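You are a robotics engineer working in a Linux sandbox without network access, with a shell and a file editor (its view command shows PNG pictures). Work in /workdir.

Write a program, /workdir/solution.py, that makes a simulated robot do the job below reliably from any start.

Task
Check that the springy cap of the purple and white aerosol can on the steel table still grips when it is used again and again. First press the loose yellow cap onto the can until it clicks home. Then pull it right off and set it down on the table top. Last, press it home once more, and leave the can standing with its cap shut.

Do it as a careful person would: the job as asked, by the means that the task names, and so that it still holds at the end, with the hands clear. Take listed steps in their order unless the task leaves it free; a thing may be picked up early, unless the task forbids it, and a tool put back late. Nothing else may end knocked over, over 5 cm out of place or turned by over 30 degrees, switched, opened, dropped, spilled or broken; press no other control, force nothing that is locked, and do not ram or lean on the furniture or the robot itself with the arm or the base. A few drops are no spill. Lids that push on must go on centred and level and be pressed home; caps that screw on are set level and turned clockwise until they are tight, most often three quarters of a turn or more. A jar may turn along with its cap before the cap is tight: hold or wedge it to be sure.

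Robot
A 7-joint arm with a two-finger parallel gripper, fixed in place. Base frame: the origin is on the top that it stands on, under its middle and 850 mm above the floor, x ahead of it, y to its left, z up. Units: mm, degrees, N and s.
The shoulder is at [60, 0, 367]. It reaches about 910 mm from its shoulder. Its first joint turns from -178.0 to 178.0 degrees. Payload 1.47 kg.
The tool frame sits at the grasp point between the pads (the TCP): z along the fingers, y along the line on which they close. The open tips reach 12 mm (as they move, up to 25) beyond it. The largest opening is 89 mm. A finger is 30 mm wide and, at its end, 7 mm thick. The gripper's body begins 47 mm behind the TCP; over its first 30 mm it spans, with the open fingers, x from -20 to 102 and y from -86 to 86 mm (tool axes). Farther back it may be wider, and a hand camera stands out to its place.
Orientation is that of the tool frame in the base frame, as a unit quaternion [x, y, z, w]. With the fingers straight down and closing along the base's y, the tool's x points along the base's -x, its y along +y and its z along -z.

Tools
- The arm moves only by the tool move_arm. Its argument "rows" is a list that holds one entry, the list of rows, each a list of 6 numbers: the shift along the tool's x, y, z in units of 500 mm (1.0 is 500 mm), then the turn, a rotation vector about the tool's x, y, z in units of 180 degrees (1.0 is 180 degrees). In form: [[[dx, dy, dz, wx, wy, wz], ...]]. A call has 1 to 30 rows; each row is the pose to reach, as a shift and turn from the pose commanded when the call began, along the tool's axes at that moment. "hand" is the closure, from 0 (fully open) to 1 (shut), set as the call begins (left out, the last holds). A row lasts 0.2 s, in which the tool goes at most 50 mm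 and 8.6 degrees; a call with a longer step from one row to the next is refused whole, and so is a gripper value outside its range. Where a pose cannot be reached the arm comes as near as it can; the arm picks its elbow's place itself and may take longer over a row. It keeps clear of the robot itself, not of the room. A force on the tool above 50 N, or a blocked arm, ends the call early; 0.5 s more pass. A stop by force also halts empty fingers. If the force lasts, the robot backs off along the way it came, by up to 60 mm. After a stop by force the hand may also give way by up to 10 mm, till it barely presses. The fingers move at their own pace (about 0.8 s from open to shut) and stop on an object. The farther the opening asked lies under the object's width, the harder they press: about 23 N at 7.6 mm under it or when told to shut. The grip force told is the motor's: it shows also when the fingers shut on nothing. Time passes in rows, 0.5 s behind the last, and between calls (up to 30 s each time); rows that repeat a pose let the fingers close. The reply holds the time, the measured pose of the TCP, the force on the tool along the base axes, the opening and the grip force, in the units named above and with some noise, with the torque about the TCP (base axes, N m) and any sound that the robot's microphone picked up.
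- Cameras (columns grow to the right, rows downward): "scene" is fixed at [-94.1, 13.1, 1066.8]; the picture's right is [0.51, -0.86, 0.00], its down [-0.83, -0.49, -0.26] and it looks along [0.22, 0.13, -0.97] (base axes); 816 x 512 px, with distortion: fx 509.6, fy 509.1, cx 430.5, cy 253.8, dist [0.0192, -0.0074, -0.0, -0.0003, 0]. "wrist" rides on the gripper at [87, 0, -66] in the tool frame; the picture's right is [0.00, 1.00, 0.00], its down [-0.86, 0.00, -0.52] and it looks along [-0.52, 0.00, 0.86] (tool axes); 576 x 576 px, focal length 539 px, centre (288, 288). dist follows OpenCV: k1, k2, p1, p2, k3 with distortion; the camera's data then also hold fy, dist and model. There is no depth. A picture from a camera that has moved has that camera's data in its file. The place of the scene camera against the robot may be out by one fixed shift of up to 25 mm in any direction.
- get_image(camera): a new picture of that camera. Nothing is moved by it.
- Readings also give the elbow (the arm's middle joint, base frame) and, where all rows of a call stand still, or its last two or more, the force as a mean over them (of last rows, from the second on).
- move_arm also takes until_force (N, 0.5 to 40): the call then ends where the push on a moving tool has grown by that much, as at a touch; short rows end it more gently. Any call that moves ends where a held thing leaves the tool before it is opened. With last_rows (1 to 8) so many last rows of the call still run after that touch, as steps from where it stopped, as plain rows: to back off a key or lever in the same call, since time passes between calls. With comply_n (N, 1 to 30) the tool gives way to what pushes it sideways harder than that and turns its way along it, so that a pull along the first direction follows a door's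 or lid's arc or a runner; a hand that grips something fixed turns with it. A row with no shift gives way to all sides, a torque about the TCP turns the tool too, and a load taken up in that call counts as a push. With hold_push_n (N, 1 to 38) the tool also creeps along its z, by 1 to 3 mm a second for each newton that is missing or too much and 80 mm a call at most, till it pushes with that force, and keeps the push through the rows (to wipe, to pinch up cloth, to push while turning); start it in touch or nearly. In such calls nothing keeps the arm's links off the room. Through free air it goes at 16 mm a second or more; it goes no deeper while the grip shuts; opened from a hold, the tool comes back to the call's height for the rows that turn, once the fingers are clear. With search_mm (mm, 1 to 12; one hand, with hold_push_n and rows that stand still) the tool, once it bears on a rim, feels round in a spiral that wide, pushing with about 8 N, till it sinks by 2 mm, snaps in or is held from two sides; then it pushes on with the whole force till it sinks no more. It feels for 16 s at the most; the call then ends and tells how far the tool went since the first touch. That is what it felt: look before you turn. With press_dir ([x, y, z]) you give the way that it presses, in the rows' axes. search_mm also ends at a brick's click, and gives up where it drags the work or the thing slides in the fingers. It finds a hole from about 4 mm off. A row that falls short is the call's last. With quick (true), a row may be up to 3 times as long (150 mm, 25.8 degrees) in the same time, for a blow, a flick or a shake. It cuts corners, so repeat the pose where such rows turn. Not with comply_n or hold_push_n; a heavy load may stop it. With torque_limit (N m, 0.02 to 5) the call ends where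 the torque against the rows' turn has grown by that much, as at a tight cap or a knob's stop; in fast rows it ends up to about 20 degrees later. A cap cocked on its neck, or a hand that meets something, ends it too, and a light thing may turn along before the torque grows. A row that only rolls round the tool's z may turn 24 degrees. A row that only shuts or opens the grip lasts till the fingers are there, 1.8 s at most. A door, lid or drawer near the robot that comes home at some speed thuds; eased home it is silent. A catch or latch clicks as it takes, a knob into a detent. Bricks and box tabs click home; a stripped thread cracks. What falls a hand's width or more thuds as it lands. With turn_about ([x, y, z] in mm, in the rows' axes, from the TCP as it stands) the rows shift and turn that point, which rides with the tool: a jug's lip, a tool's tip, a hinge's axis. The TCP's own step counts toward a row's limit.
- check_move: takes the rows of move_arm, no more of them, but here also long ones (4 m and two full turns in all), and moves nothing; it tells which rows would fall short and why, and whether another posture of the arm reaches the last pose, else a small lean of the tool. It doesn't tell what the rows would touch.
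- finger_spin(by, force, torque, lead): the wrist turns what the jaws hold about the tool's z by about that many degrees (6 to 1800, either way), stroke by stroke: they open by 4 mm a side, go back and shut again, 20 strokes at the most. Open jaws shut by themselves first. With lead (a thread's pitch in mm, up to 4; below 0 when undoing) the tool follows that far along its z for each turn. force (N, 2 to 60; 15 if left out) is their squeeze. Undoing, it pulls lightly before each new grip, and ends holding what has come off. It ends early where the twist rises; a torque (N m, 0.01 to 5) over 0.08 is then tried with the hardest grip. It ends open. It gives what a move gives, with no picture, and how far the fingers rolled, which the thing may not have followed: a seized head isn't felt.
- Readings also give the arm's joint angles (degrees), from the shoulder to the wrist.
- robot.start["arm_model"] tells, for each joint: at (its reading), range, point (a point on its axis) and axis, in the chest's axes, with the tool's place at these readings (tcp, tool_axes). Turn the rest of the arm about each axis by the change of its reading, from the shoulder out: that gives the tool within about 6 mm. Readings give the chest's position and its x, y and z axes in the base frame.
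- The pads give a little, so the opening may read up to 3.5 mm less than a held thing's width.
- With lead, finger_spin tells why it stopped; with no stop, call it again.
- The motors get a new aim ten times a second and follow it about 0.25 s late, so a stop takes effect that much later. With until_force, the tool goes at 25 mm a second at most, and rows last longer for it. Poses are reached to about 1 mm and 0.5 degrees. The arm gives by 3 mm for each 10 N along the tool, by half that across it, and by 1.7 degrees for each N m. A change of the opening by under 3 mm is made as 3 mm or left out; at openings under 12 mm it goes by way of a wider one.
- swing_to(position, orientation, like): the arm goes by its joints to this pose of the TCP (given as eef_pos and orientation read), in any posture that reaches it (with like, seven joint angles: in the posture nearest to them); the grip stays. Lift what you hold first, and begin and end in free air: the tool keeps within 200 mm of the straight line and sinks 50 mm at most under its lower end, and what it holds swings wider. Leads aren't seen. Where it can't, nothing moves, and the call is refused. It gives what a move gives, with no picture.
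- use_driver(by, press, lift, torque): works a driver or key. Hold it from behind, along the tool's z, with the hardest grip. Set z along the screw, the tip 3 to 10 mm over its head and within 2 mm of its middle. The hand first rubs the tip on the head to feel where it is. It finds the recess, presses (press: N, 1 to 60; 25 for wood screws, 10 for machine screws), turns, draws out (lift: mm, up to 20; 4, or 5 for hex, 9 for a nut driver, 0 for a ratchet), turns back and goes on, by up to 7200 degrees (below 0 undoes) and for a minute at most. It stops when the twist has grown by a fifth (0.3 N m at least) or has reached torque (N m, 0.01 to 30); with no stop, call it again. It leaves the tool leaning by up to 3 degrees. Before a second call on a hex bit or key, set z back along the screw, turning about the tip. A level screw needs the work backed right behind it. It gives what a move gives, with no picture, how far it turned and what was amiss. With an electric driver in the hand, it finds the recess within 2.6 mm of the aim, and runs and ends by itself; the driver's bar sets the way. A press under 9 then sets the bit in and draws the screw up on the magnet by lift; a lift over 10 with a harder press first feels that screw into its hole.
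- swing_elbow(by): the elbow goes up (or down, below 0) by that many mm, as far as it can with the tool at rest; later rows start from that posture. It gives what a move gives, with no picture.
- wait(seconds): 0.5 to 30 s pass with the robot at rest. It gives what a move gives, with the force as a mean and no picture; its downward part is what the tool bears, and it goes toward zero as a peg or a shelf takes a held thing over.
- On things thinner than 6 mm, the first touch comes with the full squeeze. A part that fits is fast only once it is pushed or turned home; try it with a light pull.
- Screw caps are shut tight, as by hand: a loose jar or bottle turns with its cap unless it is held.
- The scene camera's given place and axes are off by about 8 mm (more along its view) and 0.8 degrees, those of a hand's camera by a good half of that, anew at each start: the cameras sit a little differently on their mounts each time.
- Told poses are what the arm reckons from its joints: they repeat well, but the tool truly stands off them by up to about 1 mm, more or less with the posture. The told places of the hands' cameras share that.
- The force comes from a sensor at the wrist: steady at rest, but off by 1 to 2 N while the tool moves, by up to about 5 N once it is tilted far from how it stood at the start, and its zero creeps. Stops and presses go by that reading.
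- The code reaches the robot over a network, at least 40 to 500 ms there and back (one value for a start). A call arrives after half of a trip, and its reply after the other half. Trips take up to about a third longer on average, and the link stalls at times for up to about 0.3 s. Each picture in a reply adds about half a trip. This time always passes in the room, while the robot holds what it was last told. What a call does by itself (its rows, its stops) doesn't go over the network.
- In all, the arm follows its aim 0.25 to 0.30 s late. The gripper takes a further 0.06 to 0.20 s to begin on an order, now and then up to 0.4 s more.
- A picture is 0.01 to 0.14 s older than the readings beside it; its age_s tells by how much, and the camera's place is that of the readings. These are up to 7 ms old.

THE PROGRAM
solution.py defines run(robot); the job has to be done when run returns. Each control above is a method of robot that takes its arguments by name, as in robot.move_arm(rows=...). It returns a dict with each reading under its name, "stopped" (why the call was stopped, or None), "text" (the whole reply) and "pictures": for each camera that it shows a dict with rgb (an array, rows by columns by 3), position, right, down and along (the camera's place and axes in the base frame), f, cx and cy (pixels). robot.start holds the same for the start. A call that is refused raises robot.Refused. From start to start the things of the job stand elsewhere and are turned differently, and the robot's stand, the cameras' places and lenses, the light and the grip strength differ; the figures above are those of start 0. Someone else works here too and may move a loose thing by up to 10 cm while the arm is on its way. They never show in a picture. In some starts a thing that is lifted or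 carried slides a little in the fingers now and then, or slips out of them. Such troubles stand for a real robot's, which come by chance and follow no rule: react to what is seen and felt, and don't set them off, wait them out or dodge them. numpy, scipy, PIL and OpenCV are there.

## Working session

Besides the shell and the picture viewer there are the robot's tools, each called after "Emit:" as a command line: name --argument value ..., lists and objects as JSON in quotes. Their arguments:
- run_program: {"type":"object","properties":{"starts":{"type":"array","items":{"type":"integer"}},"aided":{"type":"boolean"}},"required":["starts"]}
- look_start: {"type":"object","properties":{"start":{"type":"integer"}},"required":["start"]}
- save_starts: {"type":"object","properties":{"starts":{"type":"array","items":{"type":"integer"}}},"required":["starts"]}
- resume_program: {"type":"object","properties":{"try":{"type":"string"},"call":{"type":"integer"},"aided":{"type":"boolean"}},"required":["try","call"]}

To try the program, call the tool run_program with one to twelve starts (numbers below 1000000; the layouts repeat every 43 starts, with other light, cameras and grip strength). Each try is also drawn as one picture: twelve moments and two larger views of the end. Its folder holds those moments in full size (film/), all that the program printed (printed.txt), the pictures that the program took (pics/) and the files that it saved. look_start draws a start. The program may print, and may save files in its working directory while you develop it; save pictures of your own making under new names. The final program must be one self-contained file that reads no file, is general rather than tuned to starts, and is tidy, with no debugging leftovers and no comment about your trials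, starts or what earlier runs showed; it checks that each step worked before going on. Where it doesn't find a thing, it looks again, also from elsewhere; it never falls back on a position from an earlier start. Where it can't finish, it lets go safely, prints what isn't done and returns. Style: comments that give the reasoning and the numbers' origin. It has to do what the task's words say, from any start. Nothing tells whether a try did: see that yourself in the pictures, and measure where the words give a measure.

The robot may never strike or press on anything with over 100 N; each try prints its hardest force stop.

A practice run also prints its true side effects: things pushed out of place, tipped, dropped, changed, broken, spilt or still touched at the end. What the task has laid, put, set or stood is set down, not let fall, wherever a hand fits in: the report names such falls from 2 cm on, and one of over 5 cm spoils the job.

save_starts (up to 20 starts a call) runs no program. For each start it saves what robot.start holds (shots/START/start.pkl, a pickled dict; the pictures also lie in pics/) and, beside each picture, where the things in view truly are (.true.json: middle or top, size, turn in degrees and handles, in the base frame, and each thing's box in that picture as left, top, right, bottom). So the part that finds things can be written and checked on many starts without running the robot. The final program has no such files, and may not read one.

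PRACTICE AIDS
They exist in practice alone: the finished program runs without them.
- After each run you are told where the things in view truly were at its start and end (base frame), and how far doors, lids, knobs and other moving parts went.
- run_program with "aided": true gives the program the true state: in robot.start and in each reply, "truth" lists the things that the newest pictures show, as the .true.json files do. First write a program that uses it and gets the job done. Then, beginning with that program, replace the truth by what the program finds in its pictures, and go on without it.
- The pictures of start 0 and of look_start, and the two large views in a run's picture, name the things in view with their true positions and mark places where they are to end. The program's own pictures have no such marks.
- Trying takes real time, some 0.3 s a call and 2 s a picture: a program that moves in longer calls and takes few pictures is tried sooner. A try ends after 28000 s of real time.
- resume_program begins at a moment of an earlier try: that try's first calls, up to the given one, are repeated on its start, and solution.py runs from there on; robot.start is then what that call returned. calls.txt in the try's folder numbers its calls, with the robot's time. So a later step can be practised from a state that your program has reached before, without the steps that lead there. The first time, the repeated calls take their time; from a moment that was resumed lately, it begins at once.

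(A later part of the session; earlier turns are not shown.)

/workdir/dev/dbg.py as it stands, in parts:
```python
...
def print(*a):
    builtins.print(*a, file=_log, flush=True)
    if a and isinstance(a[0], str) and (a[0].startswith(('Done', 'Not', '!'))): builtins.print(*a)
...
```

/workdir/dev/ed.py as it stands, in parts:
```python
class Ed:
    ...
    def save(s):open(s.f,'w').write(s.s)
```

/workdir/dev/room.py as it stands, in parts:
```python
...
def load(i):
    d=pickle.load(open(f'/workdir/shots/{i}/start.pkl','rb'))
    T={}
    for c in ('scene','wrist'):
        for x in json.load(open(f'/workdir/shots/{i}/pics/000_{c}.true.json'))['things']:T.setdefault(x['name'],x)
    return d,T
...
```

```bash
cd /workdir; sed -n 860,1290p dev/main.py
```

```text
                    + 0.05 * abs(bearing - self.arm.bearing) + shunned(bearing, blocked))

        # From a radius of 250 mm on, the wrist is far enough out at the usual lean.
        leans = [STEEP] if radius < NEAR else [LEAN, STEEP] if radius < 250 else [LEAN]
        lean = min(leans, key=lambda lean: min(cost(lean, bearing) for bearing in BEARINGS))
        return lean, best_bearings(lambda bearing: cost(lean, bearing))

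    def take_cap(self, cap, floor, lean, offset):
        """From over the cap, go down, grip it and lift it. Tell whether the fingers got down to it."""
        arm, axes = self.arm, hand_axes(self.arm.yaw, lean)
        by_ends = cap.lying and round((arm.yaw - cap.yaw) / 90) % 2
        # A lying cap is gripped 6 mm toward its rim, where the wall gives, and 6 mm higher, which
        # keeps the tips off the table when it is tipped. In other attitudes the pads take its top part.
        middle = cap.middle - 6 * cap.axis * (not by_ends)
        rise = 0 if cap.upright else 6 if abs(cap.axis[2]) < 0.3 and not by_ends else 18
        tcp = at(middle if floor else clear_of_plate(middle, 26), floor + GRIP + rise)
        if not arm.move(at(tcp[:2] + 0.6 * offset * heading(arm.yaw), floor + 95), axes, until_force=8, settle=2):
            return False
        free = arm.force
        # In motion the force reads up to 2 N off; at rest 2 N more mean that a finger is on something.
        if not arm.move(tcp, axes, until_force=8, settle=2) or arm.force[2] - free[2] >= 2:
            return False
        arm.grip(FIRM if by_ends else LIGHT)        # end to end it measures only 60 mm
        clear = tcp if floor else tcp + at(clear_of_plate(middle) - middle[:2], 0)      # out from under the plate
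        if arm.follow([(clear + 2 * UP, arm.axes), (clear + 45 * UP, arm.axes)], step=20) and arm.holding:
            self.rests = self.rests or resting_places(clear, self.can)
        else:
            self.let_go()
        return True

    def grasp_cap(self):
        """Pick the cap up however it lies; return how it lay and how far the hand leaned."""
        arm, blocked = self.arm, []
        for _ in range(8):
            if arm.opening < OPEN:
                arm.grip(OPEN)
            aim = self.cap
            floor = max(level for level in (0, PLATE_TOP, SEAT) if level < aim.middle[2])   # table, plate or can
            hover = min(floor + HOVER, OVER_CAP)
            # Where room is short the hand comes in aslant, from 45 mm to the free side. Under the overhang
            # it grips off centre, with its fingers' middle 26 mm from the plate: half their width and 11.
            tcp = at(aim.middle if floor else clear_of_plate(aim.middle, 26), floor + GRIP)
            lean, bearings = self.cap_approach(aim, tcp, blocked)
            far = polar(tcp)[1] > FAR
            offset = 45 if far or lean == STEEP else 0
            if not arm.go_over(tcp, max(hover, PASS), bearings, lean, offset):
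                blocked += bearings
                continue
            if not arm.move(at(arm.position, hover), until_force=10):
                blocked.append(arm.bearing)
                continue
            # The close look decides. A cap that has moved since it was last seen is approached anew.
            cap = self.note()[CAP]
            if not cap:
                self.find(CAN)
            elif np.linalg.norm(cap.middle - aim.middle) > 25 or abs(cap.axis @ aim.axis) < 0.95:
                continue
            else:
                entry = arm.position
                if not self.take_cap(cap, floor, lean, offset):
                    blocked.append(arm.bearing)
                if far:
                    arm.move(entry, step=20)        # only the way it came down is known to be free
                if arm.holding:
                    return cap, lean
            self.find(CAP)
        raise Failure("the cap could not be picked up")

    def pick_cap(self):
        """End with the cap upright in the hand. One that has fallen over is tipped up a quarter at a time."""
        arm = self.arm
        for _ in range(20):
            cap, lean = self.grasp_cap()
            if cap.upright and lean == LEAN:
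                return
            self.set_down_cap(lean if cap.upright else TIPPED)
            # Leaning twists the upper arm; a swing undoes that before it adds up from round to round.
            arm.swing_round(polar(arm.position)[0], arm.bearing, arm.faces_right)
        raise Failure("the cap could not be stood upright")

    def held_cap(self, picture):
        """The cap in the hand, if its rim shows. It may have slid by up to 45 mm or swung between the pads."""
        arm = self.arm
        frame = Rotation.from_euler("z", -arm.yaw, degrees=True).as_matrix()
        # A cap squeezed by more than the pads' own give of 3 mm is oval.
        if arm.state["grip_width"] < 2 * RADIUS - 3:
            frame[1] *= arm.state["grip_width"] / (2 * RADIUS)
        rim = arm.position - (GRIP + 12) * UP
        held = arm.holding and picture.cap_near(rim, (15, 15, 30), SKIRT, frame, (20, 0.7, 4))
        return held if held and held.support[0] > 0.4 else None

    def free_rests(self, lean):
        """Resting places 100 mm or more from the can, with their bearings, best first.

        A hand that leans otherwise than usual needs more room: it may also go 20 degrees (a hand's
        width) to either side of the cap's own place, out to a radius of 240 mm, and 105 mm from the plate.
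        """
        places = list(self.rests)
        if lean != LEAN:
            azimuth, radius = polar(places[0])
            places += [clear_of_plate(FIRST_AXIS + radius * heading(azimuth + turn)) for turn in (-20, 20)]
            places += [clear_of_plate(FIRST_AXIS + max(radius, 240) * heading(azimuth), 105)
                       for azimuth, radius in map(polar, places)]
        room = min(100, max(distance(place, self.can) for place in places))
        choices = []
        for place in places:
            def cost(bearing):
                return (set_down_cost(place, bearing, self.can, lean)
                        + 0.1 * abs(bearing - self.arm.bearing) + 2 * distance(place, places[0]))

            bearings = best_bearings(cost)
            if bearings and distance(place, self.can) >= room:
                choices.append((cost(bearings[0]), place, bearings))
        return [choice[1:] for choice in sorted(choices, key=lambda choice: choice[0])]

    def carry_low(self, tcp, bearings, lean):
        """Bring a cap that is still near the table straight over `tcp`, so that it cannot fall far.

        The cap has to keep 15 mm from plate and can, or what it has at an end of the way. For the hand
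        the way must be hardly tighter than its ends; a cost of 30 stands for about 4 mm.
        """
        arm, height = self.arm, self.arm.position[2]
        line = np.linspace(arm.position, tcp, 30)
        gaps = plate_gap(line) - RADIUS, distance(line, self.can) - 2 * RADIUS
        if height > SEAT or arm.sprawls or any(gap.min() < min(15, gap[0], gap[-1]) - 1 for gap in gaps):
            return False
        for last in bearings:
            route = route_between(line[[0, -1], :2], arm.bearing, last)
            tight = [bearing_cost(at(place, height), bearing, self.can, arm.lean) for place, bearing in route]
            poses = [(at(place, height), hand_axes(polar(place)[0] + bearing, arm.lean)) for place, bearing in route]
            down = tcp, hand_axes(polar(tcp)[0] + last, lean)
            if max(tight) < max(tight[0], tight[-1]) + 30 and arm.reaches(poses[::-2][::-1] + [down]):
                return arm.follow(poses, until_force=10)
        return False

    def lower_cap(self, rest, bearings, lean):
        """Lower the cap at this place till it is felt to touch; tell whether that was at the table's height."""
        arm, tcp = self.arm, at(rest, GRIP)
        if not (self.carry_low(tcp, bearings, lean) or arm.holding and arm.go_over(tcp, PASS, bearings, lean)):
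            return False
        self.cap = Fit(at(rest, 0), UP, None)
        # A look tells how low the cap hangs; a tipped one reaches about 20 mm lower than an upright one.
        held = lean == LEAN and self.held_cap(arm.look())
        tcp = at(tcp, 0) + arm.position - held.foot if held else tcp + 20 * UP
        entry = arm.position, hand_axes(arm.yaw)
        there = arm.holding and arm.move(tcp + 35 * UP, hand_axes(arm.yaw, lean), step=25, until_force=10)
        if there and not (lean == TIPPED and arm.sprawls):
            arm.move(at(tcp, 20), step=5, until_force=4)
            if arm.position[2] < tcp[2] + 25:
                return arm.holding
        if arm.holding:
            arm.move(*entry, step=25)
        return False

    def set_down_cap(self, lean=LEAN):
        """Put the cap on the table and let go; tell whether it was set down and is seen standing."""
        arm = self.arm
        placed = any(arm.holding and self.lower_cap(*choice, lean) for choice in self.free_rests(lean))
        if arm.holding and not placed:
            raise Failure("there is no room to set the cap down")
        if placed and lean == TIPPED:
            # Rolling on over its edge takes the cap past its balance, so that it settles on its next face.
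            sink = np.clip(arm.position[2] - GRIP, 0, 12)
            arm.move(arm.position - at(ROLL * heading(arm.yaw), sink), step=3, until_force=8)
        arm.grip(OPEN)
        if placed and lean == TIPPED:
            # The twist of the arm is undone while the hand is low: rising would turn it into a flip of the shoulder.
            arm.move(at(arm.position + at(ROLL / 2 * heading(arm.yaw), 0), 85), hand_axes(arm.yaw), step=20)
            arm.raise_elbow()
        back = arm.position + 30 * UP + arm.axes.apply([0, 0, -15])
        arm.follow([(back, arm.axes), (at(arm.position, max(HOVER, back[2])), hand_axes(arm.yaw))], step=20)
        self.look_for(CAP)
        return placed and self.cap.upright

    def put_cap_on_table(self):
        """Set the cap down by hand. One that slips out on the way does not count and is fetched."""
        for _ in range(8):
            if not self.arm.holding:
                self.pick_cap()
            if self.set_down_cap():
                return
        raise Failure("the cap could not be set down")

    # Pressing the cap on

    def line_up(self):
        """Bring the held cap level and centred over the can; return the way left to its seat, or None.

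        Cap and can are measured in the same picture, so the camera's own errors cancel.
        """
        arm = self.arm
        free = arm.force
        for _ in range(8):
            picture = arm.look()
            held, can = self.held_cap(picture), picture.standing_can(self.can)
            if arm.holding and (not can or distance(can.foot, arm.position) > 50):      # the can has been moved
                self.find(CAN)
                self.go_over_can(OVER_CAN)
                free = arm.force
                continue
            if not held or np.linalg.norm(arm.force - free) > 3:        # lost, or touching too early
                return None
            self.can = can.foot[:2]
            seat = can.foot + SEAT * can.axis
            gap, off = held.foot[2] - seat[2], distance(held.foot, seat)
            askew = np.cross(held.axis, can.axis)
            if gap > 40 and np.linalg.norm(askew) > np.radians(4):
                # Still clear of the nozzle, the hand turns the cap level, unless that takes the wrist
                # out toward a wall: the cap is then set down and taken afresh.
                turn = Rotation.from_rotvec(askew)
                wrist = seat + (turn * arm.axes).apply([0, 0, -150])
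                if polar(wrist)[1] > max(330, polar(seat)[1] - 20):
                    return None
                arm.move(at(seat, held.foot[2]) + turn.apply(arm.position - held.foot), turn * arm.axes, step=10)
            elif gap < 25 and off < 1.2:
                # The cap finds its seat from 1.5 mm off. What is left is as much noise as error: half is made up.
                return at(0.5 * (seat - held.foot), -gap)
            else:
                # Centre first, then sink to 18 mm over the seat, where the can's dome is still free.
                over = arm.position + at(seat - held.foot, 0) * (1 if gap > 25 or off > 2 else 0.7)
                down = over + (18 - gap) * UP * (off < 35)
                arm.follow([(over, arm.axes), (down, arm.axes)], step=15, settle=1)
        return None

    def press_cap(self):
        """Fetch the cap, press it on until it is heard to click, and let go."""
        arm, failed = self.arm, []
        for _ in range(8):
            if not arm.holding:
                self.pick_cap()
            self.go_over_can(OVER_CAN, failed)
            way = self.line_up()
            if arm.holding:
                failed.append(arm.bearing)      # if this attempt fails, the next looks from another side
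            if way is not None:
                # Aiming 12 mm too deep allows for the arm's give, 5 mm at this force, and for the pads'.
                over = arm.position + at(way, 0)
                arm.follow([(over, arm.axes), (over + (way[2] - 12) * UP, arm.axes)],
                           step=2, until_force=PRESS, hand=arm.closure(FIRM))
                if arm.cap_shut:
                    self.release()
                    return
                arm.move(at(arm.position, TRAVEL), step=20, hand=arm.closure(LIGHT))
            elif arm.holding:
                self.set_down_cap()
            if not arm.holding and arm.opening < OPEN:      # it has slipped out
                self.release()
                self.look_for(CAP)
        raise Failure("the cap did not click home")

    def release(self):
        """Open the hand over the can and rise, straight up until the tips are past the cap."""
        arm = self.arm
        arm.grip(OPEN)
        arm.follow([(at(arm.position, max(arm.position[2], SEAT + 70)), arm.axes),
                    (at(arm.position, OVER_CAP), hand_axes(arm.yaw))], step=20)

    # The can with its cap on

    def over_shut_can(self):
        """Hover over the can, see that it stands with its cap down on it, and return the cap's seat."""
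        for _ in range(4):
            picture = self.arm.look()
            can = picture.standing_can(self.can)
            cap = can and picture.cap_on(can)
            seat = can and can.foot + SEAT * can.axis
            if cap and np.linalg.norm(cap.foot - seat) < 9:     # the two fits agree to a few mm
                self.can = can.foot[:2]
                if distance(seat, self.arm.position) < 30:
                    return seat
            else:
                self.find(CAN)
            self.go_over_can(OVER_CAP)
        raise Failure("the can is not seen standing with its cap shut")

    def grip_can(self, seat):
        """Grip the shut cap firmly; tell whether it is held."""
        arm, axes = self.arm, hand_axes(self.arm.yaw)
        arm.move(at(seat, OVER_CAP), axes)
        if arm.move(at(seat, SEAT + GRIP), axes, until_force=8, settle=3):
            self.empty_force = arm.force[2]
            arm.grip(FIRM)
        return arm.holding

    def bears_can(self):
        """Whether the can still hangs in the hand. Its known weight also serves to follow the sensor's creep."""
        load = self.empty_force - self.arm.force[2]
        if abs(load - CAN_WEIGHT) < 1.2:
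            self.empty_force -= 0.5 * (load - CAN_WEIGHT)
        return self.arm.holding and load > 0.6 * CAN_WEIGHT and self.arm.cap_shut

    def lift_can(self):
        """Raise the can by just 10 mm, so that it stays upright if it comes loose, and off the plate's edge."""
        arm = self.arm
        clear = at(clear_of_plate(arm.position, RADIUS + 10), arm.position[2])
        arm.follow([(clear + 2 * UP, arm.axes), (clear + 10 * UP, arm.axes)], step=2.2, settle=2)

    def carry_can(self, route):
        """Follow a route from its nearest station on, slowly, and check the load at each one.

        The hand keeps its twist against the route's bearings, so the can comes back turned as it was.
        """
        arm = self.arm
        height, twist = arm.position[2], arm.bearing - self.can_bearing
        nearest = np.argmin([distance(place, arm.position) + abs(bearing - self.can_bearing)
                             for place, bearing in route])
        for place, bearing in route[nearest:]:
            axes = hand_axes(polar(place)[0] + bearing + twist)
            if not self.bears_can() or not arm.move(at(place, height), axes, step=13):
                return False
            self.can, self.can_bearing = arm.position[:2], bearing
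        return self.bears_can()

    def stand_can(self, force=PRESS):
        """Lower a held can onto the table. The full force also reseats a cap that has eased up."""
        if self.arm.holding and self.arm.cap_shut:
            self.arm.move(self.arm.position - 40 * UP, step=2, until_force=force)

    def plan_route(self):
        """Choose the best route that the arm can follow, and 15 mm beyond, toward the plate."""
        arm = self.arm
        self.can_bearing = arm.bearing
        for route, normal in routes_to_plate(clear_of_plate(arm.position, RADIUS + 10), arm.bearing, self.rests):
            poses = [(at(place, SEAT + GRIP), hand_axes(polar(place)[0] + bearing)) for place, bearing in route[::-2]]
            if arm.reaches(poses[::-1] + [(poses[0][0] - at(15 * normal, 0), poses[0][1])]):
                self.route, self.normal = route, normal
                return
        raise Failure("the can cannot be brought to the mounting plate")

    def pull_along_plate(self):
        """Pull upward with the can against the plate's edge, 2.5 mm closer each time, until it stays behind.

        A push of 1 to 3 N gives friction enough, so the strokes end at 5 N. They begin just over
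        the table and are only 13 mm long: the freed can then settles upright.
        """
        arm, inward = self.arm, -at(self.normal, 0)
        self.stand_can(4)
        origin, axes = arm.position + 4 * UP, hand_axes(arm.yaw)
        arm.move(origin, axes, step=2.2, settle=3)
        free = arm.force
        for depth in np.arange(5, 26, 2.5):
            low = origin + depth * inward
            high = low + 13 * UP
            if not arm.follow([(low, axes), (high, axes)], step=2.8, settle=2) or not self.bears_can():
                return
            push = (free - arm.force) @ inward
            # The way down is 6 mm off the edge, where nothing pushes the cap back on.
            if not arm.follow([(high - 6 * inward, axes), (low - 6 * inward, axes)], step=5) or not self.bears_can():
                return
            if push > 5:
                break
        arm.move(origin, axes, step=4)

    def pull_cap(self):
        """Pull the cap until it is heard to pop, lift it clear, and see that the can has stayed standing.

        Whenever the can slides down in the fingers, it is stood where it is and gripped anew.
        """
        arm = self.arm
        for _ in range(15):
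            if self.grip_can(self.over_shut_can()):
                if not self.route:
                    self.plan_route()
                self.lift_can()
                if self.carry_can(self.route):
                    self.pull_along_plate()
                self.stand_can()
            if not arm.cap_shut:
                arm.move(at(arm.position, OVER_CAN), step=10, hand=arm.closure(LIGHT))
                self.look_for(CAN)
                return
            self.release()
        raise Failure("the cap did not come off")

    def return_can(self):
        """Carry the can back until it is seen in its place, with the cap pressed on again if it came off."""
        arm, (home, bearing) = self.arm, self.route[0]
        for _ in range(15):
            if not arm.cap_shut:
                self.press_cap()
            seat = self.over_shut_can()
            # Half of the 5 cm and 30 degrees that a thing may be out of place.
            if arm.cap_shut and distance(self.can, home) < 25 and abs(self.can_bearing - bearing) < 15:
                return
            if self.grip_can(seat):
                self.lift_can()
                self.carry_can(self.route[::-1])
                self.stand_can()
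            if arm.cap_shut:
                self.release()
        raise Failure("the can is not back in its place with its cap shut")

    # Stopping safely

    def let_go(self):
        """Lower what is held until it touches, and open the hand."""
        if self.arm.holding:
            self.arm.move(at(self.arm.position, 10), step=5, until_force=6)
        self.arm.grip(OPEN)

    def give_up(self):
        """Empty the hand. A cap held high up goes to a resting place rather than straight down."""
        with suppress(Failure, self.arm.robot.Refused):
            if self.arm.holding and self.rests and self.arm.position[2] > SEAT + 80:
                self.set_down_cap()
        self.let_go()


def run(robot):
    job = Job(robot)
    steps = [("find the can and its cap", job.survey),
             ("press the cap home", job.press_cap),
             ("pull the cap off", job.pull_cap),
             ("set the cap down", job.put_cap_on_table),
             ("press the cap home again", job.press_cap),
             ("leave the can shut in its place", job.return_can)]
    for number, (_, step) in enumerate(steps):
        try:
            step()
        except (Failure, robot.Refused) as reason:
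            print(f"Not done: {'; '.join(name for name, _ in steps[number:])} ({reason}).")
            job.give_up()
            break
    else:
        print("Done: the cap clicked home, came off, was set down and clicked home again.")
    job.arm.draw_in()
```

```bash
cd /workdir/dev; cp main.py main_v10c.py; cat mk.sh; sh mk.sh; wc -l ../solution.py
```

```text
cat /workdir/dev/main.py /workdir/dev/dbg.py > /workdir/solution.py
1337 ../solution.py
```

Emit:
run_program --starts '[81,73,103,116]' --aided true

```text
start 81: the program ran to its end; ended at 254 s after 121 calls; force stops 0; side effects: none; picture: runs/113_start81/film.png
truly, at the start (base frame, mm): aerosol can middle [22.0, -213.0, 115.0], turned -10.0 degrees; steel side table top [83.0, -158.0, 0.0], turned -135.0 degrees; white hand towel middle [322.0, -311.0, 272.0], its own corners [[385.0, -247.0, 73.0], [261.0, -384.0, 75.0], [260.0, -387.0, 107.0], [393.0, -254.0, 107.0]], 5% lying open; lid middle [198.0, -198.0, 30.0], turned -135.0 degrees; nail brush middle [247.0, -318.0, 15.0], turned -135.0 degrees
truly, at the end (base frame, mm): aerosol can middle [22.0, -215.0, 115.0], turned -10.0 degrees; lid middle [22.0, -215.0, 230.0], turned -146.0 degrees; white hand towel middle [322.0, -311.0, 272.0], its own corners [[385.0, -247.0, 73.0], [261.0, -384.0, 75.0], [260.0, -387.0, 107.0], [393.0, -254.0, 107.0]], 5% lying open; nail brush middle [247.0, -318.0, 15.0], turned -135.0 degrees
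truly, parts that move: lever of the door to the golf den turns from 0 (shut) to 40 (open) degrees: -0 at the start, -0 to -0 on the way, -0 at the end
Done: the cap clicked home, came off, was set down and clicked home again.

start 73: the program ran to its end; ended at 260 s after 152 calls; force stops 0; side effects: none; picture: runs/113_start73/film.png
truly, at the start (base frame, mm): aerosol can middle [338.0, -132.0, 115.0], turned -146.0 degrees; white hand towel middle [398.0, 107.0, 272.0], its own corners [[397.0, 198.0, 73.0], [406.0, 13.0, 75.0], [408.0, 10.0, 107.0], [407.0, 198.0, 107.0]], 5% lying open
truly, at the end (base frame, mm): aerosol can middle [335.0, -131.0, 115.0], turned -149.0 degrees; lid middle [335.0, -131.0, 230.0], turned 25.0 degrees; white hand towel middle [398.0, 108.0, 272.0], its own corners [[396.0, 199.0, 73.0], [406.0, 14.0, 75.0], [408.0, 11.0, 106.0], [407.0, 200.0, 108.0]], 5% lying open; nail brush middle [350.0, 50.0, 15.0], turned -90.0 degrees; lever of the door to the golf den middle [295.0, -405.0, 92.0], turned to -0.0 degrees (shut 0.0, open 40.0)
truly, parts that move: lever of the door to the golf den turns from 0 (shut) to 40 (open) degrees: -0 at the start, -0 to -0 on the way, -0 at the end
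Done: the cap clicked home, came off, was set down and clicked home again.

start 103: the program ran to its end; ended at 204 s after 121 calls; force stops 0; side effects: none; picture: runs/113_start103/film.png
truly, at the start (base frame, mm): aerosol can middle [331.0, 202.0, 115.0], turned 33.0 degrees; white hand towel middle [240.0, 393.0, 272.0], its own corners [[176.0, 456.0, 73.0], [313.0, 332.0, 75.0], [317.0, 331.0, 107.0], [183.0, 464.0, 107.0]], 5% lying open; lid middle [127.0, 269.0, 30.0], turned -45.0 degrees; nail brush middle [247.0, 318.0, 15.0], turned -45.0 degrees
truly, at the end (base frame, mm): aerosol can middle [329.0, 203.0, 115.0], turned 34.0 degrees; lid middle [329.0, 203.0, 230.0], turned 93.0 degrees; white hand towel middle [240.0, 393.0, 272.0], its own corners [[176.0, 456.0, 73.0], [313.0, 332.0, 75.0], [317.0, 331.0, 107.0], [183.0, 464.0, 107.0]], 5% lying open; nail brush middle [247.0, 318.0, 15.0], turned -45.0 degrees; lever of the door to the golf den middle [531.0, -42.0, 92.0], turned to -0.0 degrees (shut 0.0, open 40.0)
truly, parts that move: lever of the door to the golf den turns from 0 (shut) to 40 (open) degrees: -0 at the start, -0 to -0 on the way, -0 at the end
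Done: the cap clicked home, came off, was set down and clicked home again.

start 116: the program ran to its end; ended at 231 s after 145 calls; force stops 0; side effects: none; picture: runs/113_start116/film.png
truly, at the start (base frame, mm): aerosol can middle [338.0, -132.0, 115.0], turned -146.0 degrees; white hand towel middle [398.0, 109.0, 272.0], its own corners [[396.0, 201.0, 73.0], [406.0, 15.0, 74.0], [408.0, 12.0, 106.0], [407.0, 201.0, 108.0]], 5% lying open; paper roll of the paper towel holder middle [370.0, 135.0, 826.0], turned to 0.0 degrees (shut 0.0, open 360.0)
truly, at the end (base frame, mm): aerosol can middle [338.0, -132.0, 115.0], turned -146.0 degrees; lid middle [338.0, -132.0, 230.0], turned 25.0 degrees; white hand towel middle [398.0, 108.0, 272.0], its own corners [[396.0, 199.0, 73.0], [406.0, 14.0, 75.0], [408.0, 11.0, 106.0], [406.0, 199.0, 107.0]], 5% lying open; nail brush middle [350.0, 50.0, 15.0], turned -90.0 degrees; lever of the door to the golf den middle [295.0, -405.0, 92.0], turned to -0.0 degrees (shut 0.0, open 40.0)
truly, parts that move: paper roll of the paper towel holder turns from 0 (shut) to 360 (open) degrees: 0 at the start, 0 to 0 on the way, 0 at the end; lever of the door to the golf den turns from 0 (shut) to 40 (open) degrees: -0 at the start, -0 to -0 on the way, -0 at the end
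Done: the cap clicked home, came off, was set down and clicked home again.
```

```bash
cd /workdir; cp dev/main.py solution.py; md5sum solution.py dev/main.py; ls runs | sed 's/.*_start//' | sort -n | uniq | tr '\n' ' '
```

```text
e973bda0722e0c96633fe74f899ca619  solution.py
e973bda0722e0c96633fe74f899ca619  dev/main.py
0 1 2 3 4 5 6 7 8 9 10 11 12 13 14 15 16 17 18 19 20 21 22 23 24 25 26 27 28 29 30 31 32 33 34 35 36 37 38 40 41 42 44 46 47 48 49 50 51 52 53 54 55 56 57 58 59 60 61 62 63 64 65 66 67 68 69 70 71 72 73 74 75 76 77 78 79 80 81 83 84 85 86 87 88 89 90 91 92 93 94 95 96 97 98 99 100 101 102 103 104 105 106 107 108 109 110 111 112 113 114 115 116 117 118 119 120 127 130 
```

Emit:
run_program --starts '[121,122,123,124,126,128,129,131,132,133,134,135]'

```text
start 121: the program ran to its end; ended at 177 s after 109 calls; force stops 0; side effects: none; picture: runs/114_start121/film.png
truly, at the start (base frame, mm): aerosol can middle [78.0, -189.0, 115.0], turned -157.0 degrees; steel side table top [189.0, -52.0, 0.0], turned -135.0 degrees; white hand towel middle [429.0, -204.0, 272.0], its own corners [[492.0, -138.0, 73.0], [370.0, -276.0, 74.0], [369.0, -280.0, 106.0], [500.0, -145.0, 108.0]], 5% lying open; lever of the door to the golf den middle [-7.0, -496.0, 92.0], turned to -0.0 degrees (shut 0.0, open 40.0)
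truly, at the end (base frame, mm): aerosol can middle [76.0, -190.0, 115.0], turned -156.0 degrees; steel side table top [189.0, -52.0, 0.0], turned -135.0 degrees; lid middle [76.0, -190.0, 230.0], turned -111.0 degrees; white hand towel middle [429.0, -204.0, 272.0], its own corners [[492.0, -138.0, 73.0], [370.0, -276.0, 74.0], [369.0, -280.0, 106.0], [500.0, -145.0, 108.0]], 5% lying open; lever of the door to the golf den middle [-7.0, -496.0, 92.0], turned to -0.0 degrees (shut 0.0, open 40.0); nail brush middle [354.0, -212.0, 15.0], turned -135.0 degrees
truly, parts that move: lever of the door to the golf den turns from 0 (shut) to 40 (open) degrees: -0 at the start, -0 to -0 on the way, -0 at the end
Done: the cap clicked home, came off, was set down and clicked home again.

start 122: the program ran to its end; ended at 218 s after 137 calls; force stops 0; side effects: none; picture: runs/114_start122/film.png
truly, at the start (base frame, mm): aerosol can middle [158.0, -218.0, 115.0], turned -81.0 degrees; steel side table top [170.0, -53.0, 0.0], turned -90.0 degrees; lever of the door to the golf den middle [345.0, -505.0, 92.0], turned to -0.0 degrees (shut 0.0, open 40.0)
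truly, at the end (base frame, mm): aerosol can middle [157.0, -213.0, 115.0], turned -80.0 degrees; steel side table top [170.0, -53.0, 0.0], turned -90.0 degrees; lid middle [157.0, -213.0, 230.0], turned -174.0 degrees; white hand towel middle [448.0, 7.0, 272.0], its own corners [[447.0, 98.0, 73.0], [456.0, -87.0, 75.0], [458.0, -90.0, 107.0], [457.0, 98.0, 107.0]], 5% lying open; nail brush middle [400.0, -50.0, 15.0], turned -90.0 degrees; lever of the door to the golf den middle [345.0, -505.0, 92.0], turned to -0.0 degrees (shut 0.0, open 40.0)
truly, parts that move: lever of the door to the golf den turns from 0 (shut) to 40 (open) degrees: -0 at the start, -0 to -0 on the way, -0 at the end; paper roll of the paper towel holder turns from 0 (shut) to 360 (open) degrees: 0 at the start, 0 to 0 on the way, 0 at the end
Done: the cap clicked home, came off, was set down and clicked home again.

start 123: the program ran to its end; ended at 181 s after 101 calls; force stops 0; side effects: none; picture: runs/114_start123/film.png
truly, at the start (base frame, mm): aerosol can middle [234.0, -48.0, 115.0], turned -63.0 degrees; steel side table top [170.0, -3.0, 0.0], turned -90.0 degrees; lever of the door to the golf den middle [346.0, -455.0, 92.0], turned to -0.0 degrees (shut 0.0, open 40.0); white hand towel middle [448.0, 58.0, 272.0], its own corners [[447.0, 148.0, 73.0], [456.0, -37.0, 75.0], [458.0, -40.0, 107.0], [457.0, 148.0, 107.0]], 5% lying open
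truly, at the end (base frame, mm): aerosol can middle [233.0, -47.0, 115.0], turned -65.0 degrees; steel side table top [170.0, -3.0, 0.0], turned -90.0 degrees; lid middle [233.0, -47.0, 230.0], turned -177.0 degrees; white hand towel middle [448.0, 58.0, 272.0], its own corners [[447.0, 148.0, 73.0], [456.0, -37.0, 75.0], [458.0, -40.0, 107.0], [457.0, 148.0, 107.0]], 5% lying open; nail brush middle [400.0, 0.0, 15.0], turned -90.0 degrees
truly, parts that move: lever of the door to the golf den turns from 0 (shut) to 40 (open) degrees: -0 at the start, -0 to -0 on the way, -0 at the end; paper roll of the paper towel holder turns from 0 (shut) to 360 (open) degrees: 0 at the start, 0 to 0 on the way, 0 at the end
Done: the cap clicked home, came off, was set down and clicked home again.

start 124: the program ran to its end; ended at 171 s after 96 calls; force stops 0; side effects: none; picture: runs/114_start124/film.png
truly, at the start (base frame, mm): aerosol can middle [22.0, -213.0, 115.0], turned -10.0 degrees; steel side table top [83.0, -158.0, 0.0], turned -135.0 degrees; white hand towel middle [322.0, -311.0, 272.0], its own corners [[386.0, -245.0, 73.0], [262.0, -383.0, 75.0], [261.0, -387.0, 106.0], [393.0, -252.0, 107.0]], 5% lying open; lid middle [198.0, -198.0, 30.0], turned -135.0 degrees; nail brush middle [248.0, -318.0, 15.0], turned -135.0 degrees
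truly, at the end (base frame, mm): aerosol can middle [23.0, -210.0, 115.0], turned -8.0 degrees; lid middle [23.0, -210.0, 230.0], turned -175.0 degrees; white hand towel middle [322.0, -311.0, 272.0], its own corners [[386.0, -245.0, 73.0], [262.0, -383.0, 75.0], [261.0, -387.0, 106.0], [393.0, -252.0, 107.0]], 5% lying open; nail brush middle [248.0, -318.0, 15.0], turned -135.0 degrees
truly, parts that move: lever of the door to the golf den turns from 0 (shut) to 40 (open) degrees: -0 at the start, -0 to -0 on the way, -0 at the end
Done: the cap clicked home, came off, was set down and clicked home again.

start 126: the program ran to its end; ended at 285 s after 172 calls; force stops 0; side effects: none; picture: runs/114_start126/film.png
truly, at the start (base frame, mm): aerosol can middle [344.0, -89.0, 115.0], turned -112.0 degrees; white hand towel middle [398.0, 107.0, 272.0], its own corners [[397.0, 198.0, 73.0], [406.0, 13.0, 75.0], [408.0, 10.0, 107.0], [407.0, 198.0, 107.0]], 5% lying open; lid middle [230.0, 100.0, 30.0], turned -90.0 degrees
truly, at the end (base frame, mm): aerosol can middle [344.0, -89.0, 115.0], turned -108.0 degrees; lid middle [344.0, -89.0, 230.0], turned 57.0 degrees; white hand towel middle [398.0, 108.0, 272.0], its own corners [[395.0, 199.0, 73.0], [406.0, 14.0, 74.0], [409.0, 11.0, 106.0], [406.0, 200.0, 108.0]], 5% lying open; nail brush middle [350.0, 50.0, 15.0], turned -90.0 degrees; lever of the door to the golf den middle [295.0, -405.0, 92.0], turned to -0.0 degrees (shut 0.0, open 40.0)
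truly, parts that move: lever of the door to the golf den turns from 0 (shut) to 40 (open) degrees: -0 at the start, -0 to -0 on the way, -0 at the end
Done: the cap clicked home, came off, was set down and clicked home again.

start 128: the program ran to its end; ended at 193 s after 104 calls; force stops 0; side effects: none; picture: runs/114_start128/film.png
truly, at the start (base frame, mm): aerosol can middle [143.0, -194.0, 115.0], turned 4.0 degrees; white hand towel middle [357.0, -205.0, 272.0], its own corners [[421.0, -141.0, 73.0], [296.0, -278.0, 75.0], [295.0, -281.0, 107.0], [428.0, -148.0, 107.0]], 5% lying open; lid middle [233.0, -92.0, 30.0], turned -135.0 degrees; nail brush middle [283.0, -212.0, 15.0], turned -135.0 degrees
truly, at the end (base frame, mm): aerosol can middle [143.0, -193.0, 115.0], turned 4.0 degrees; lid middle [143.0, -193.0, 230.0], turned 165.0 degrees; white hand towel middle [357.0, -205.0, 272.0], its own corners [[421.0, -141.0, 73.0], [296.0, -278.0, 75.0], [295.0, -281.0, 107.0], [428.0, -148.0, 107.0]], 5% lying open; nail brush middle [283.0, -212.0, 15.0], turned -135.0 degrees; lever of the door to the golf den middle [-78.0, -496.0, 92.0], turned to -0.0 degrees (shut 0.0, open 40.0)
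truly, parts that move: lever of the door to the golf den turns from 0 (shut) to 40 (open) degrees: -0 at the start, -0 to -0 on the way, -0 at the end
Done: the cap clicked home, came off, was set down and clicked home again.

start 129: the program ran to its end; ended at 150 s after 94 calls; force stops 0; side effects: none; picture: runs/114_start129/film.png
truly, at the start (base frame, mm): aerosol can middle [201.0, 187.0, 115.0], turned -8.0 degrees; white hand towel middle [170.0, 393.0, 272.0], its own corners [[105.0, 456.0, 73.0], [242.0, 331.0, 75.0], [246.0, 331.0, 107.0], [112.0, 464.0, 107.0]], 5% lying open; lid middle [56.0, 269.0, 30.0], turned -45.0 degrees; nail brush middle [177.0, 318.0, 15.0], turned -45.0 degrees
truly, at the end (base frame, mm): aerosol can middle [201.0, 188.0, 115.0], turned -7.0 degrees; lid middle [201.0, 188.0, 230.0], turned -5.0 degrees; white hand towel middle [170.0, 393.0, 272.0], its own corners [[105.0, 456.0, 73.0], [242.0, 331.0, 75.0], [246.0, 331.0, 107.0], [112.0, 464.0, 107.0]], 5% lying open; nail brush middle [177.0, 318.0, 15.0], turned -45.0 degrees; lever of the door to the golf den middle [460.0, -42.0, 92.0], turned to -0.0 degrees (shut 0.0, open 40.0)
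truly, parts that move: lever of the door to the golf den turns from 0 (shut) to 40 (open) degrees: -0 at the start, -0 to -0 on the way, -0 at the end
Done: the cap clicked home, came off, was set down and clicked home again.

start 131: the program ran to its end; ended at 159 s after 97 calls; force stops 0; side effects: none; picture: runs/114_start131/film.png
truly, at the start (base frame, mm): aerosol can middle [169.0, 177.0, 115.0], turned -68.0 degrees; lid middle [92.0, 304.0, 30.0], turned -45.0 degrees; nail brush middle [212.0, 354.0, 15.0], turned -45.0 degrees; white hand towel middle [205.0, 428.0, 272.0], its own corners [[141.0, 491.0, 73.0], [278.0, 367.0, 75.0], [281.0, 366.0, 107.0], [148.0, 499.0, 107.0]], 5% lying open
truly, at the end (base frame, mm): aerosol can middle [182.0, 173.0, 115.0], turned -67.0 degrees; lid middle [182.0, 173.0, 230.0], turned -70.0 degrees; white hand towel middle [205.0, 428.0, 272.0], its own corners [[141.0, 491.0, 73.0], [278.0, 367.0, 75.0], [281.0, 366.0, 107.0], [148.0, 499.0, 107.0]], 5% lying open; nail brush middle [212.0, 354.0, 15.0], turned -45.0 degrees
Done: the cap clicked home, came off, was set down and clicked home again.

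start 132: the program ran to its end; ended at 188 s after 117 calls; force stops 0; side effects: none; picture: runs/114_start132/film.png
truly, at the start (base frame, mm): aerosol can middle [402.0, 220.0, 115.0], turned -66.0 degrees; lever of the door to the golf den middle [531.0, -42.0, 92.0], turned to -0.0 degrees (shut 0.0, open 40.0); white hand towel middle [241.0, 393.0, 272.0], its own corners [[176.0, 456.0, 73.0], [313.0, 331.0, 75.0], [317.0, 331.0, 107.0], [183.0, 464.0, 107.0]], 5% lying open
truly, at the end (base frame, mm): aerosol can middle [404.0, 224.0, 115.0], turned -70.0 degrees; lid middle [404.0, 224.0, 230.0], turned 82.0 degrees; white hand towel middle [241.0, 393.0, 272.0], its own corners [[176.0, 456.0, 73.0], [313.0, 331.0, 75.0], [317.0, 331.0, 107.0], [183.0, 464.0, 107.0]], 5% lying open; nail brush middle [247.0, 318.0, 15.0], turned -45.0 degrees; lever of the door to the golf den middle [531.0, -42.0, 92.0], turned to -0.0 degrees (shut 0.0, open 40.0)
truly, parts that move: lever of the door to the golf den turns from 0 (shut) to 40 (open) degrees: -0 at the start, -0 to -0 on the way, -0 at the end
Done: the cap clicked home, came off, was set down and clicked home again.

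start 133: the program ran to its end; ended at 156 s after 122 calls; force stops 0; side effects: tile foam can was pushed out of place; picture: runs/114_start133/film.png
truly, at the start (base frame, mm): aerosol can middle [105.0, -238.0, 115.0], turned -33.0 degrees; steel side table top [153.0, -87.0, 0.0], turned -135.0 degrees; lever of the door to the golf den middle [-42.0, -531.0, 92.0], turned to -0.0 degrees (shut 0.0, open 40.0); white hand towel middle [393.0, -240.0, 272.0], its own corners [[456.0, -176.0, 73.0], [331.0, -313.0, 75.0], [331.0, -317.0, 107.0], [464.0, -183.0, 107.0]], 5% lying open
truly, at the end (base frame, mm): aerosol can middle [127.0, -161.0, 115.0], turned 135.0 degrees; steel side table top [153.0, -87.0, 0.0], turned -135.0 degrees; white hand towel middle [393.0, -240.0, 272.0], its own corners [[456.0, -176.0, 73.0], [331.0, -313.0, 75.0], [331.0, -317.0, 107.0], [464.0, -183.0, 107.0]], 5% lying open; nail brush middle [318.0, -247.0, 15.0], turned -135.0 degrees
truly, parts that move: lever of the door to the golf den turns from 0 (shut) to 40 (open) degrees: -0 at the start, -0 to -0 on the way, -0 at the end; paper roll of the paper towel holder turns from 0 (shut) to 360 (open) degrees: 0 at the start, 0 to 0 on the way, 0 at the end
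Not done: set the cap down; press the cap home again; leave the can shut in its place (the cap cannot be found).

start 134: the program ran to its end; ended at 180 s after 95 calls; force stops 0; side effects: none; picture: runs/114_start134/film.png
truly, at the start (base frame, mm): aerosol can middle [225.0, -128.0, 115.0], turned 177.0 degrees; steel side table top [170.0, 47.0, 0.0], turned -90.0 degrees; white hand towel middle [448.0, 107.0, 272.0], its own corners [[447.0, 198.0, 73.0], [456.0, 13.0, 75.0], [458.0, 10.0, 107.0], [457.0, 198.0, 107.0]], 5% lying open; paper roll of the paper towel holder middle [420.0, 135.0, 826.0], turned to 0.0 degrees (shut 0.0, open 360.0); lid middle [280.0, 100.0, 30.0], turned -90.0 degrees
truly, at the end (base frame, mm): aerosol can middle [225.0, -125.0, 115.0], turned 175.0 degrees; steel side table top [170.0, 47.0, 0.0], turned -90.0 degrees; lid middle [225.0, -125.0, 230.0], turned 112.0 degrees; white hand towel middle [448.0, 107.0, 272.0], its own corners [[447.0, 198.0, 73.0], [456.0, 13.0, 75.0], [458.0, 10.0, 107.0], [457.0, 198.0, 107.0]], 5% lying open; lever of the door to the golf den middle [345.0, -405.0, 92.0], turned to -0.0 degrees (shut 0.0, open 40.0); nail brush middle [400.0, 50.0, 15.0], turned -90.0 degrees
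truly, parts that move: paper roll of the paper towel holder turns from 0 (shut) to 360 (open) degrees: 0 at the start, 0 to 0 on the way, 0 at the end; lever of the door to the golf den turns from 0 (shut) to 40 (open) degrees: -0 at the start, -0 to -0 on the way, -0 at the end
Done: the cap clicked home, came off, was set down and clicked home again.

start 135: the program ran to its end; ended at 189 s after 118 calls; force stops 0; side effects: none; picture: runs/114_start135/film.png
truly, at the start (base frame, mm): aerosol can middle [263.0, 233.0, 115.0], turned 166.0 degrees; white hand towel middle [170.0, 393.0, 272.0], its own corners [[105.0, 456.0, 73.0], [242.0, 331.0, 75.0], [246.0, 331.0, 107.0], [112.0, 464.0, 107.0]], 5% lying open; lid middle [56.0, 269.0, 30.0], turned -45.0 degrees; nail brush middle [177.0, 318.0, 15.0], turned -45.0 degrees
truly, at the end (base frame, mm): aerosol can middle [259.0, 233.0, 115.0], turned 169.0 degrees; lid middle [259.0, 233.0, 230.0], turned 100.0 degrees; white hand towel middle [170.0, 393.0, 272.0], its own corners [[105.0, 456.0, 73.0], [242.0, 331.0, 75.0], [246.0, 331.0, 107.0], [112.0, 464.0, 107.0]], 5% lying open; nail brush middle [177.0, 318.0, 15.0], turned -45.0 degrees; lever of the door to the golf den middle [460.0, -42.0, 92.0], turned to -0.0 degrees (shut 0.0, open 40.0)
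truly, parts that move: lever of the door to the golf den turns from 0 (shut) to 40 (open) degrees: -0 at the start, -0 to -0 on the way, -0 at the end
Done: the cap clicked home, came off, was set down and clicked home again.
```

View /workdir/runs/114_start133/film.png

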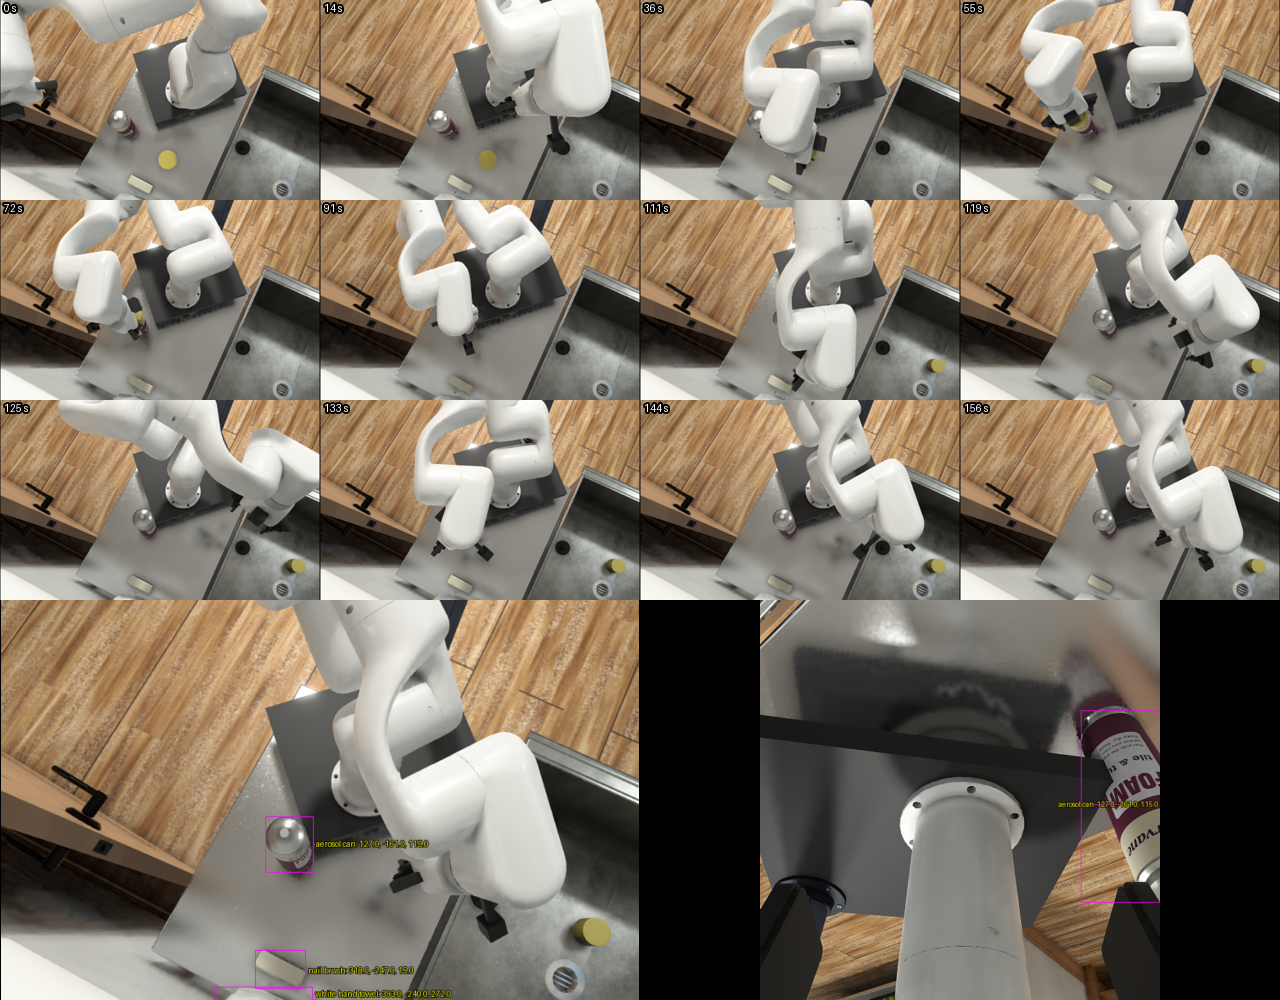

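```bash
cd /workdir/runs/114_start133; ls; ls pics | head -100; cut -c1-220 calls.txt | sed -n 30,125p
```

```text
calls.txt
film
film.png
pics
printed.txt
solution.py
000_scene.json
000_scene.png
000_wrist.json
000_wrist.png
001_scene.json
001_scene.png
004_wrist.json
004_wrist.png
016_wrist.json
016_wrist.png
027_wrist.json
027_wrist.png
030_wrist.json
030_wrist.png
035_wrist.json
035_wrist.png
080_wrist.json
080_wrist.png
086_wrist.json
086_wrist.png
092_wrist.json
092_wrist.png
093_scene.json
093_scene.png
096_wrist.json
096_wrist.png
097_scene.json
097_scene.png
099_wrist.json
099_wrist.png
100_scene.json
100_scene.png
102_wrist.json
102_wrist.png
103_scene.json
103_scene.png
105_wrist.json
105_wrist.png
106_scene.json
106_scene.png
108_wrist.json
108_wrist.png
109_scene.json
109_scene.png
111_wrist.json
111_wrist.png
112_scene.json
112_scene.png
114_wrist.json
114_wrist.png
115_scene.json
115_scene.png
117_wrist.json
117_wrist.png
118_scene.json
118_scene.png
120_wrist.json
120_wrist.png
121_scene.json
121_scene.png
123_wrist.json
123_wrist.png
124_scene.json
124_scene.png
126_wrist.json
126_wrist.png
127_scene.json
127_scene.png
129_wrist.json
129_wrist.png
130_scene.json
130_scene.png
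132_wrist.json
132_wrist.png
134_wrist.json
134_wrist.png
136_wrist.json
136_wrist.png
139_wrist.json
139_wrist.png
30 55.0 s move_arm
31 57.0 s move_arm
32 57.0 s check_move
33 59.1 s move_arm
34 59.9 s move_arm
35 60.7 s move_arm
36 61.5 s move_arm
37 62.3 s move_arm
38 63.1 s move_arm
39 64.0 s move_arm
40 64.8 s move_arm
41 65.7 s move_arm
42 66.5 s move_arm
43 67.3 s move_arm
44 68.3 s move_arm
45 69.3 s move_arm
46 70.3 s move_arm
47 71.3 s move_arm
48 72.4 s move_arm
49 73.4 s move_arm
50 74.4 s move_arm
51 75.4 s move_arm
52 76.4 s move_arm
53 77.6 s move_arm
54 78.8 s move_arm
55 80.8 s move_arm
56 82.4 s move_arm
57 84.8 s move_arm
58 86.4 s move_arm
59 89.2 s move_arm
60 90.8 s move_arm
61 93.7 s move_arm
62 95.3 s move_arm
63 98.1 s move_arm
64 99.9 s move_arm
65 100.0 s get_image
66 101.3 s move_arm
67 103.1 s swing_to
68 103.2 s check_move
69 104.8 s move_arm
70 104.8 s get_image
71 106.2 s move_arm
72 107.6 s move_arm
73 109.6 s move_arm
74 111.0 s move_arm
75 111.1 s get_image
76 111.6 s get_image
77 113.0 s move_arm
78 115.6 s swing_to
79 115.6 s get_image
80 116.2 s get_image
81 118.5 s swing_to
82 118.5 s get_image
83 119.0 s get_image
84 120.0 s swing_to
85 120.1 s get_image
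86 120.5 s get_image
87 122.0 s swing_to
88 122.0 s get_image
89 122.6 s get_image
90 124.5 s swing_to
91 124.6 s get_image
92 124.8 s get_image
93 126.9 s swing_to
94 127.0 s get_image
95 127.5 s get_image
96 130.0 s swing_to
97 130.0 s get_image
98 130.3 s get_image
99 132.8 s swing_to
100 132.8 s get_image
101 133.3 s get_image
102 136.3 s swing_to
103 136.3 s get_image
104 137.0 s get_image
105 139.9 s swing_to
106 139.9 s get_image
107 140.2 s get_image
108 143.3 s swing_to
109 143.3 s get_image
110 144.1 s get_image
111 145.5 s swing_to
112 145.6 s get_image
113 145.8 s get_image
114 147.3 s swing_to
115 147.3 s get_image
116 149.6 s swing_to
117 149.8 s get_image
118 151.7 s swing_to
119 151.8 s get_image
120 153.9 s swing_to
121 153.9 s get_image
122 155.7 s move_arm
```

```bash
cd /workdir/runs/114_start133; python3 - <<'E'
from PIL import Image
import json
ims=[Image.open(f'pics/{n}.png').convert('RGB') for n in ['080_wrist','086_wrist','092_wrist']]
W=sum(i.width for i in ims); m=Image.new('RGB',(W,576))
x=0
for i in ims: m.paste(i,(x,0)); x+=i.width
m.save('/workdir/dev/m133.jpg',quality=88)
for n in ['080_wrist','086_wrist','092_wrist']:
    d=json.load(open(f'pics/{n}.json')); print(n,d.get('position'))
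E
cat printed.txt; ls film
```

```text
080_wrist [224.3, -156.9, 350.8]
086_wrist [346.5, -64.3, 318.1]
092_wrist [346.5, -64.6, 345.3]
Not done: set the cap down; press the cap home again; leave the can shut in its place (the cap cannot be found).
00_0s.png
01_14s.png
02_36s.png
03_55s.png
04_72s.png
05_91s.png
06_111s.png
07_119s.png
08_125s.png
09_133s.png
10_144s.png
11_156s.png
```

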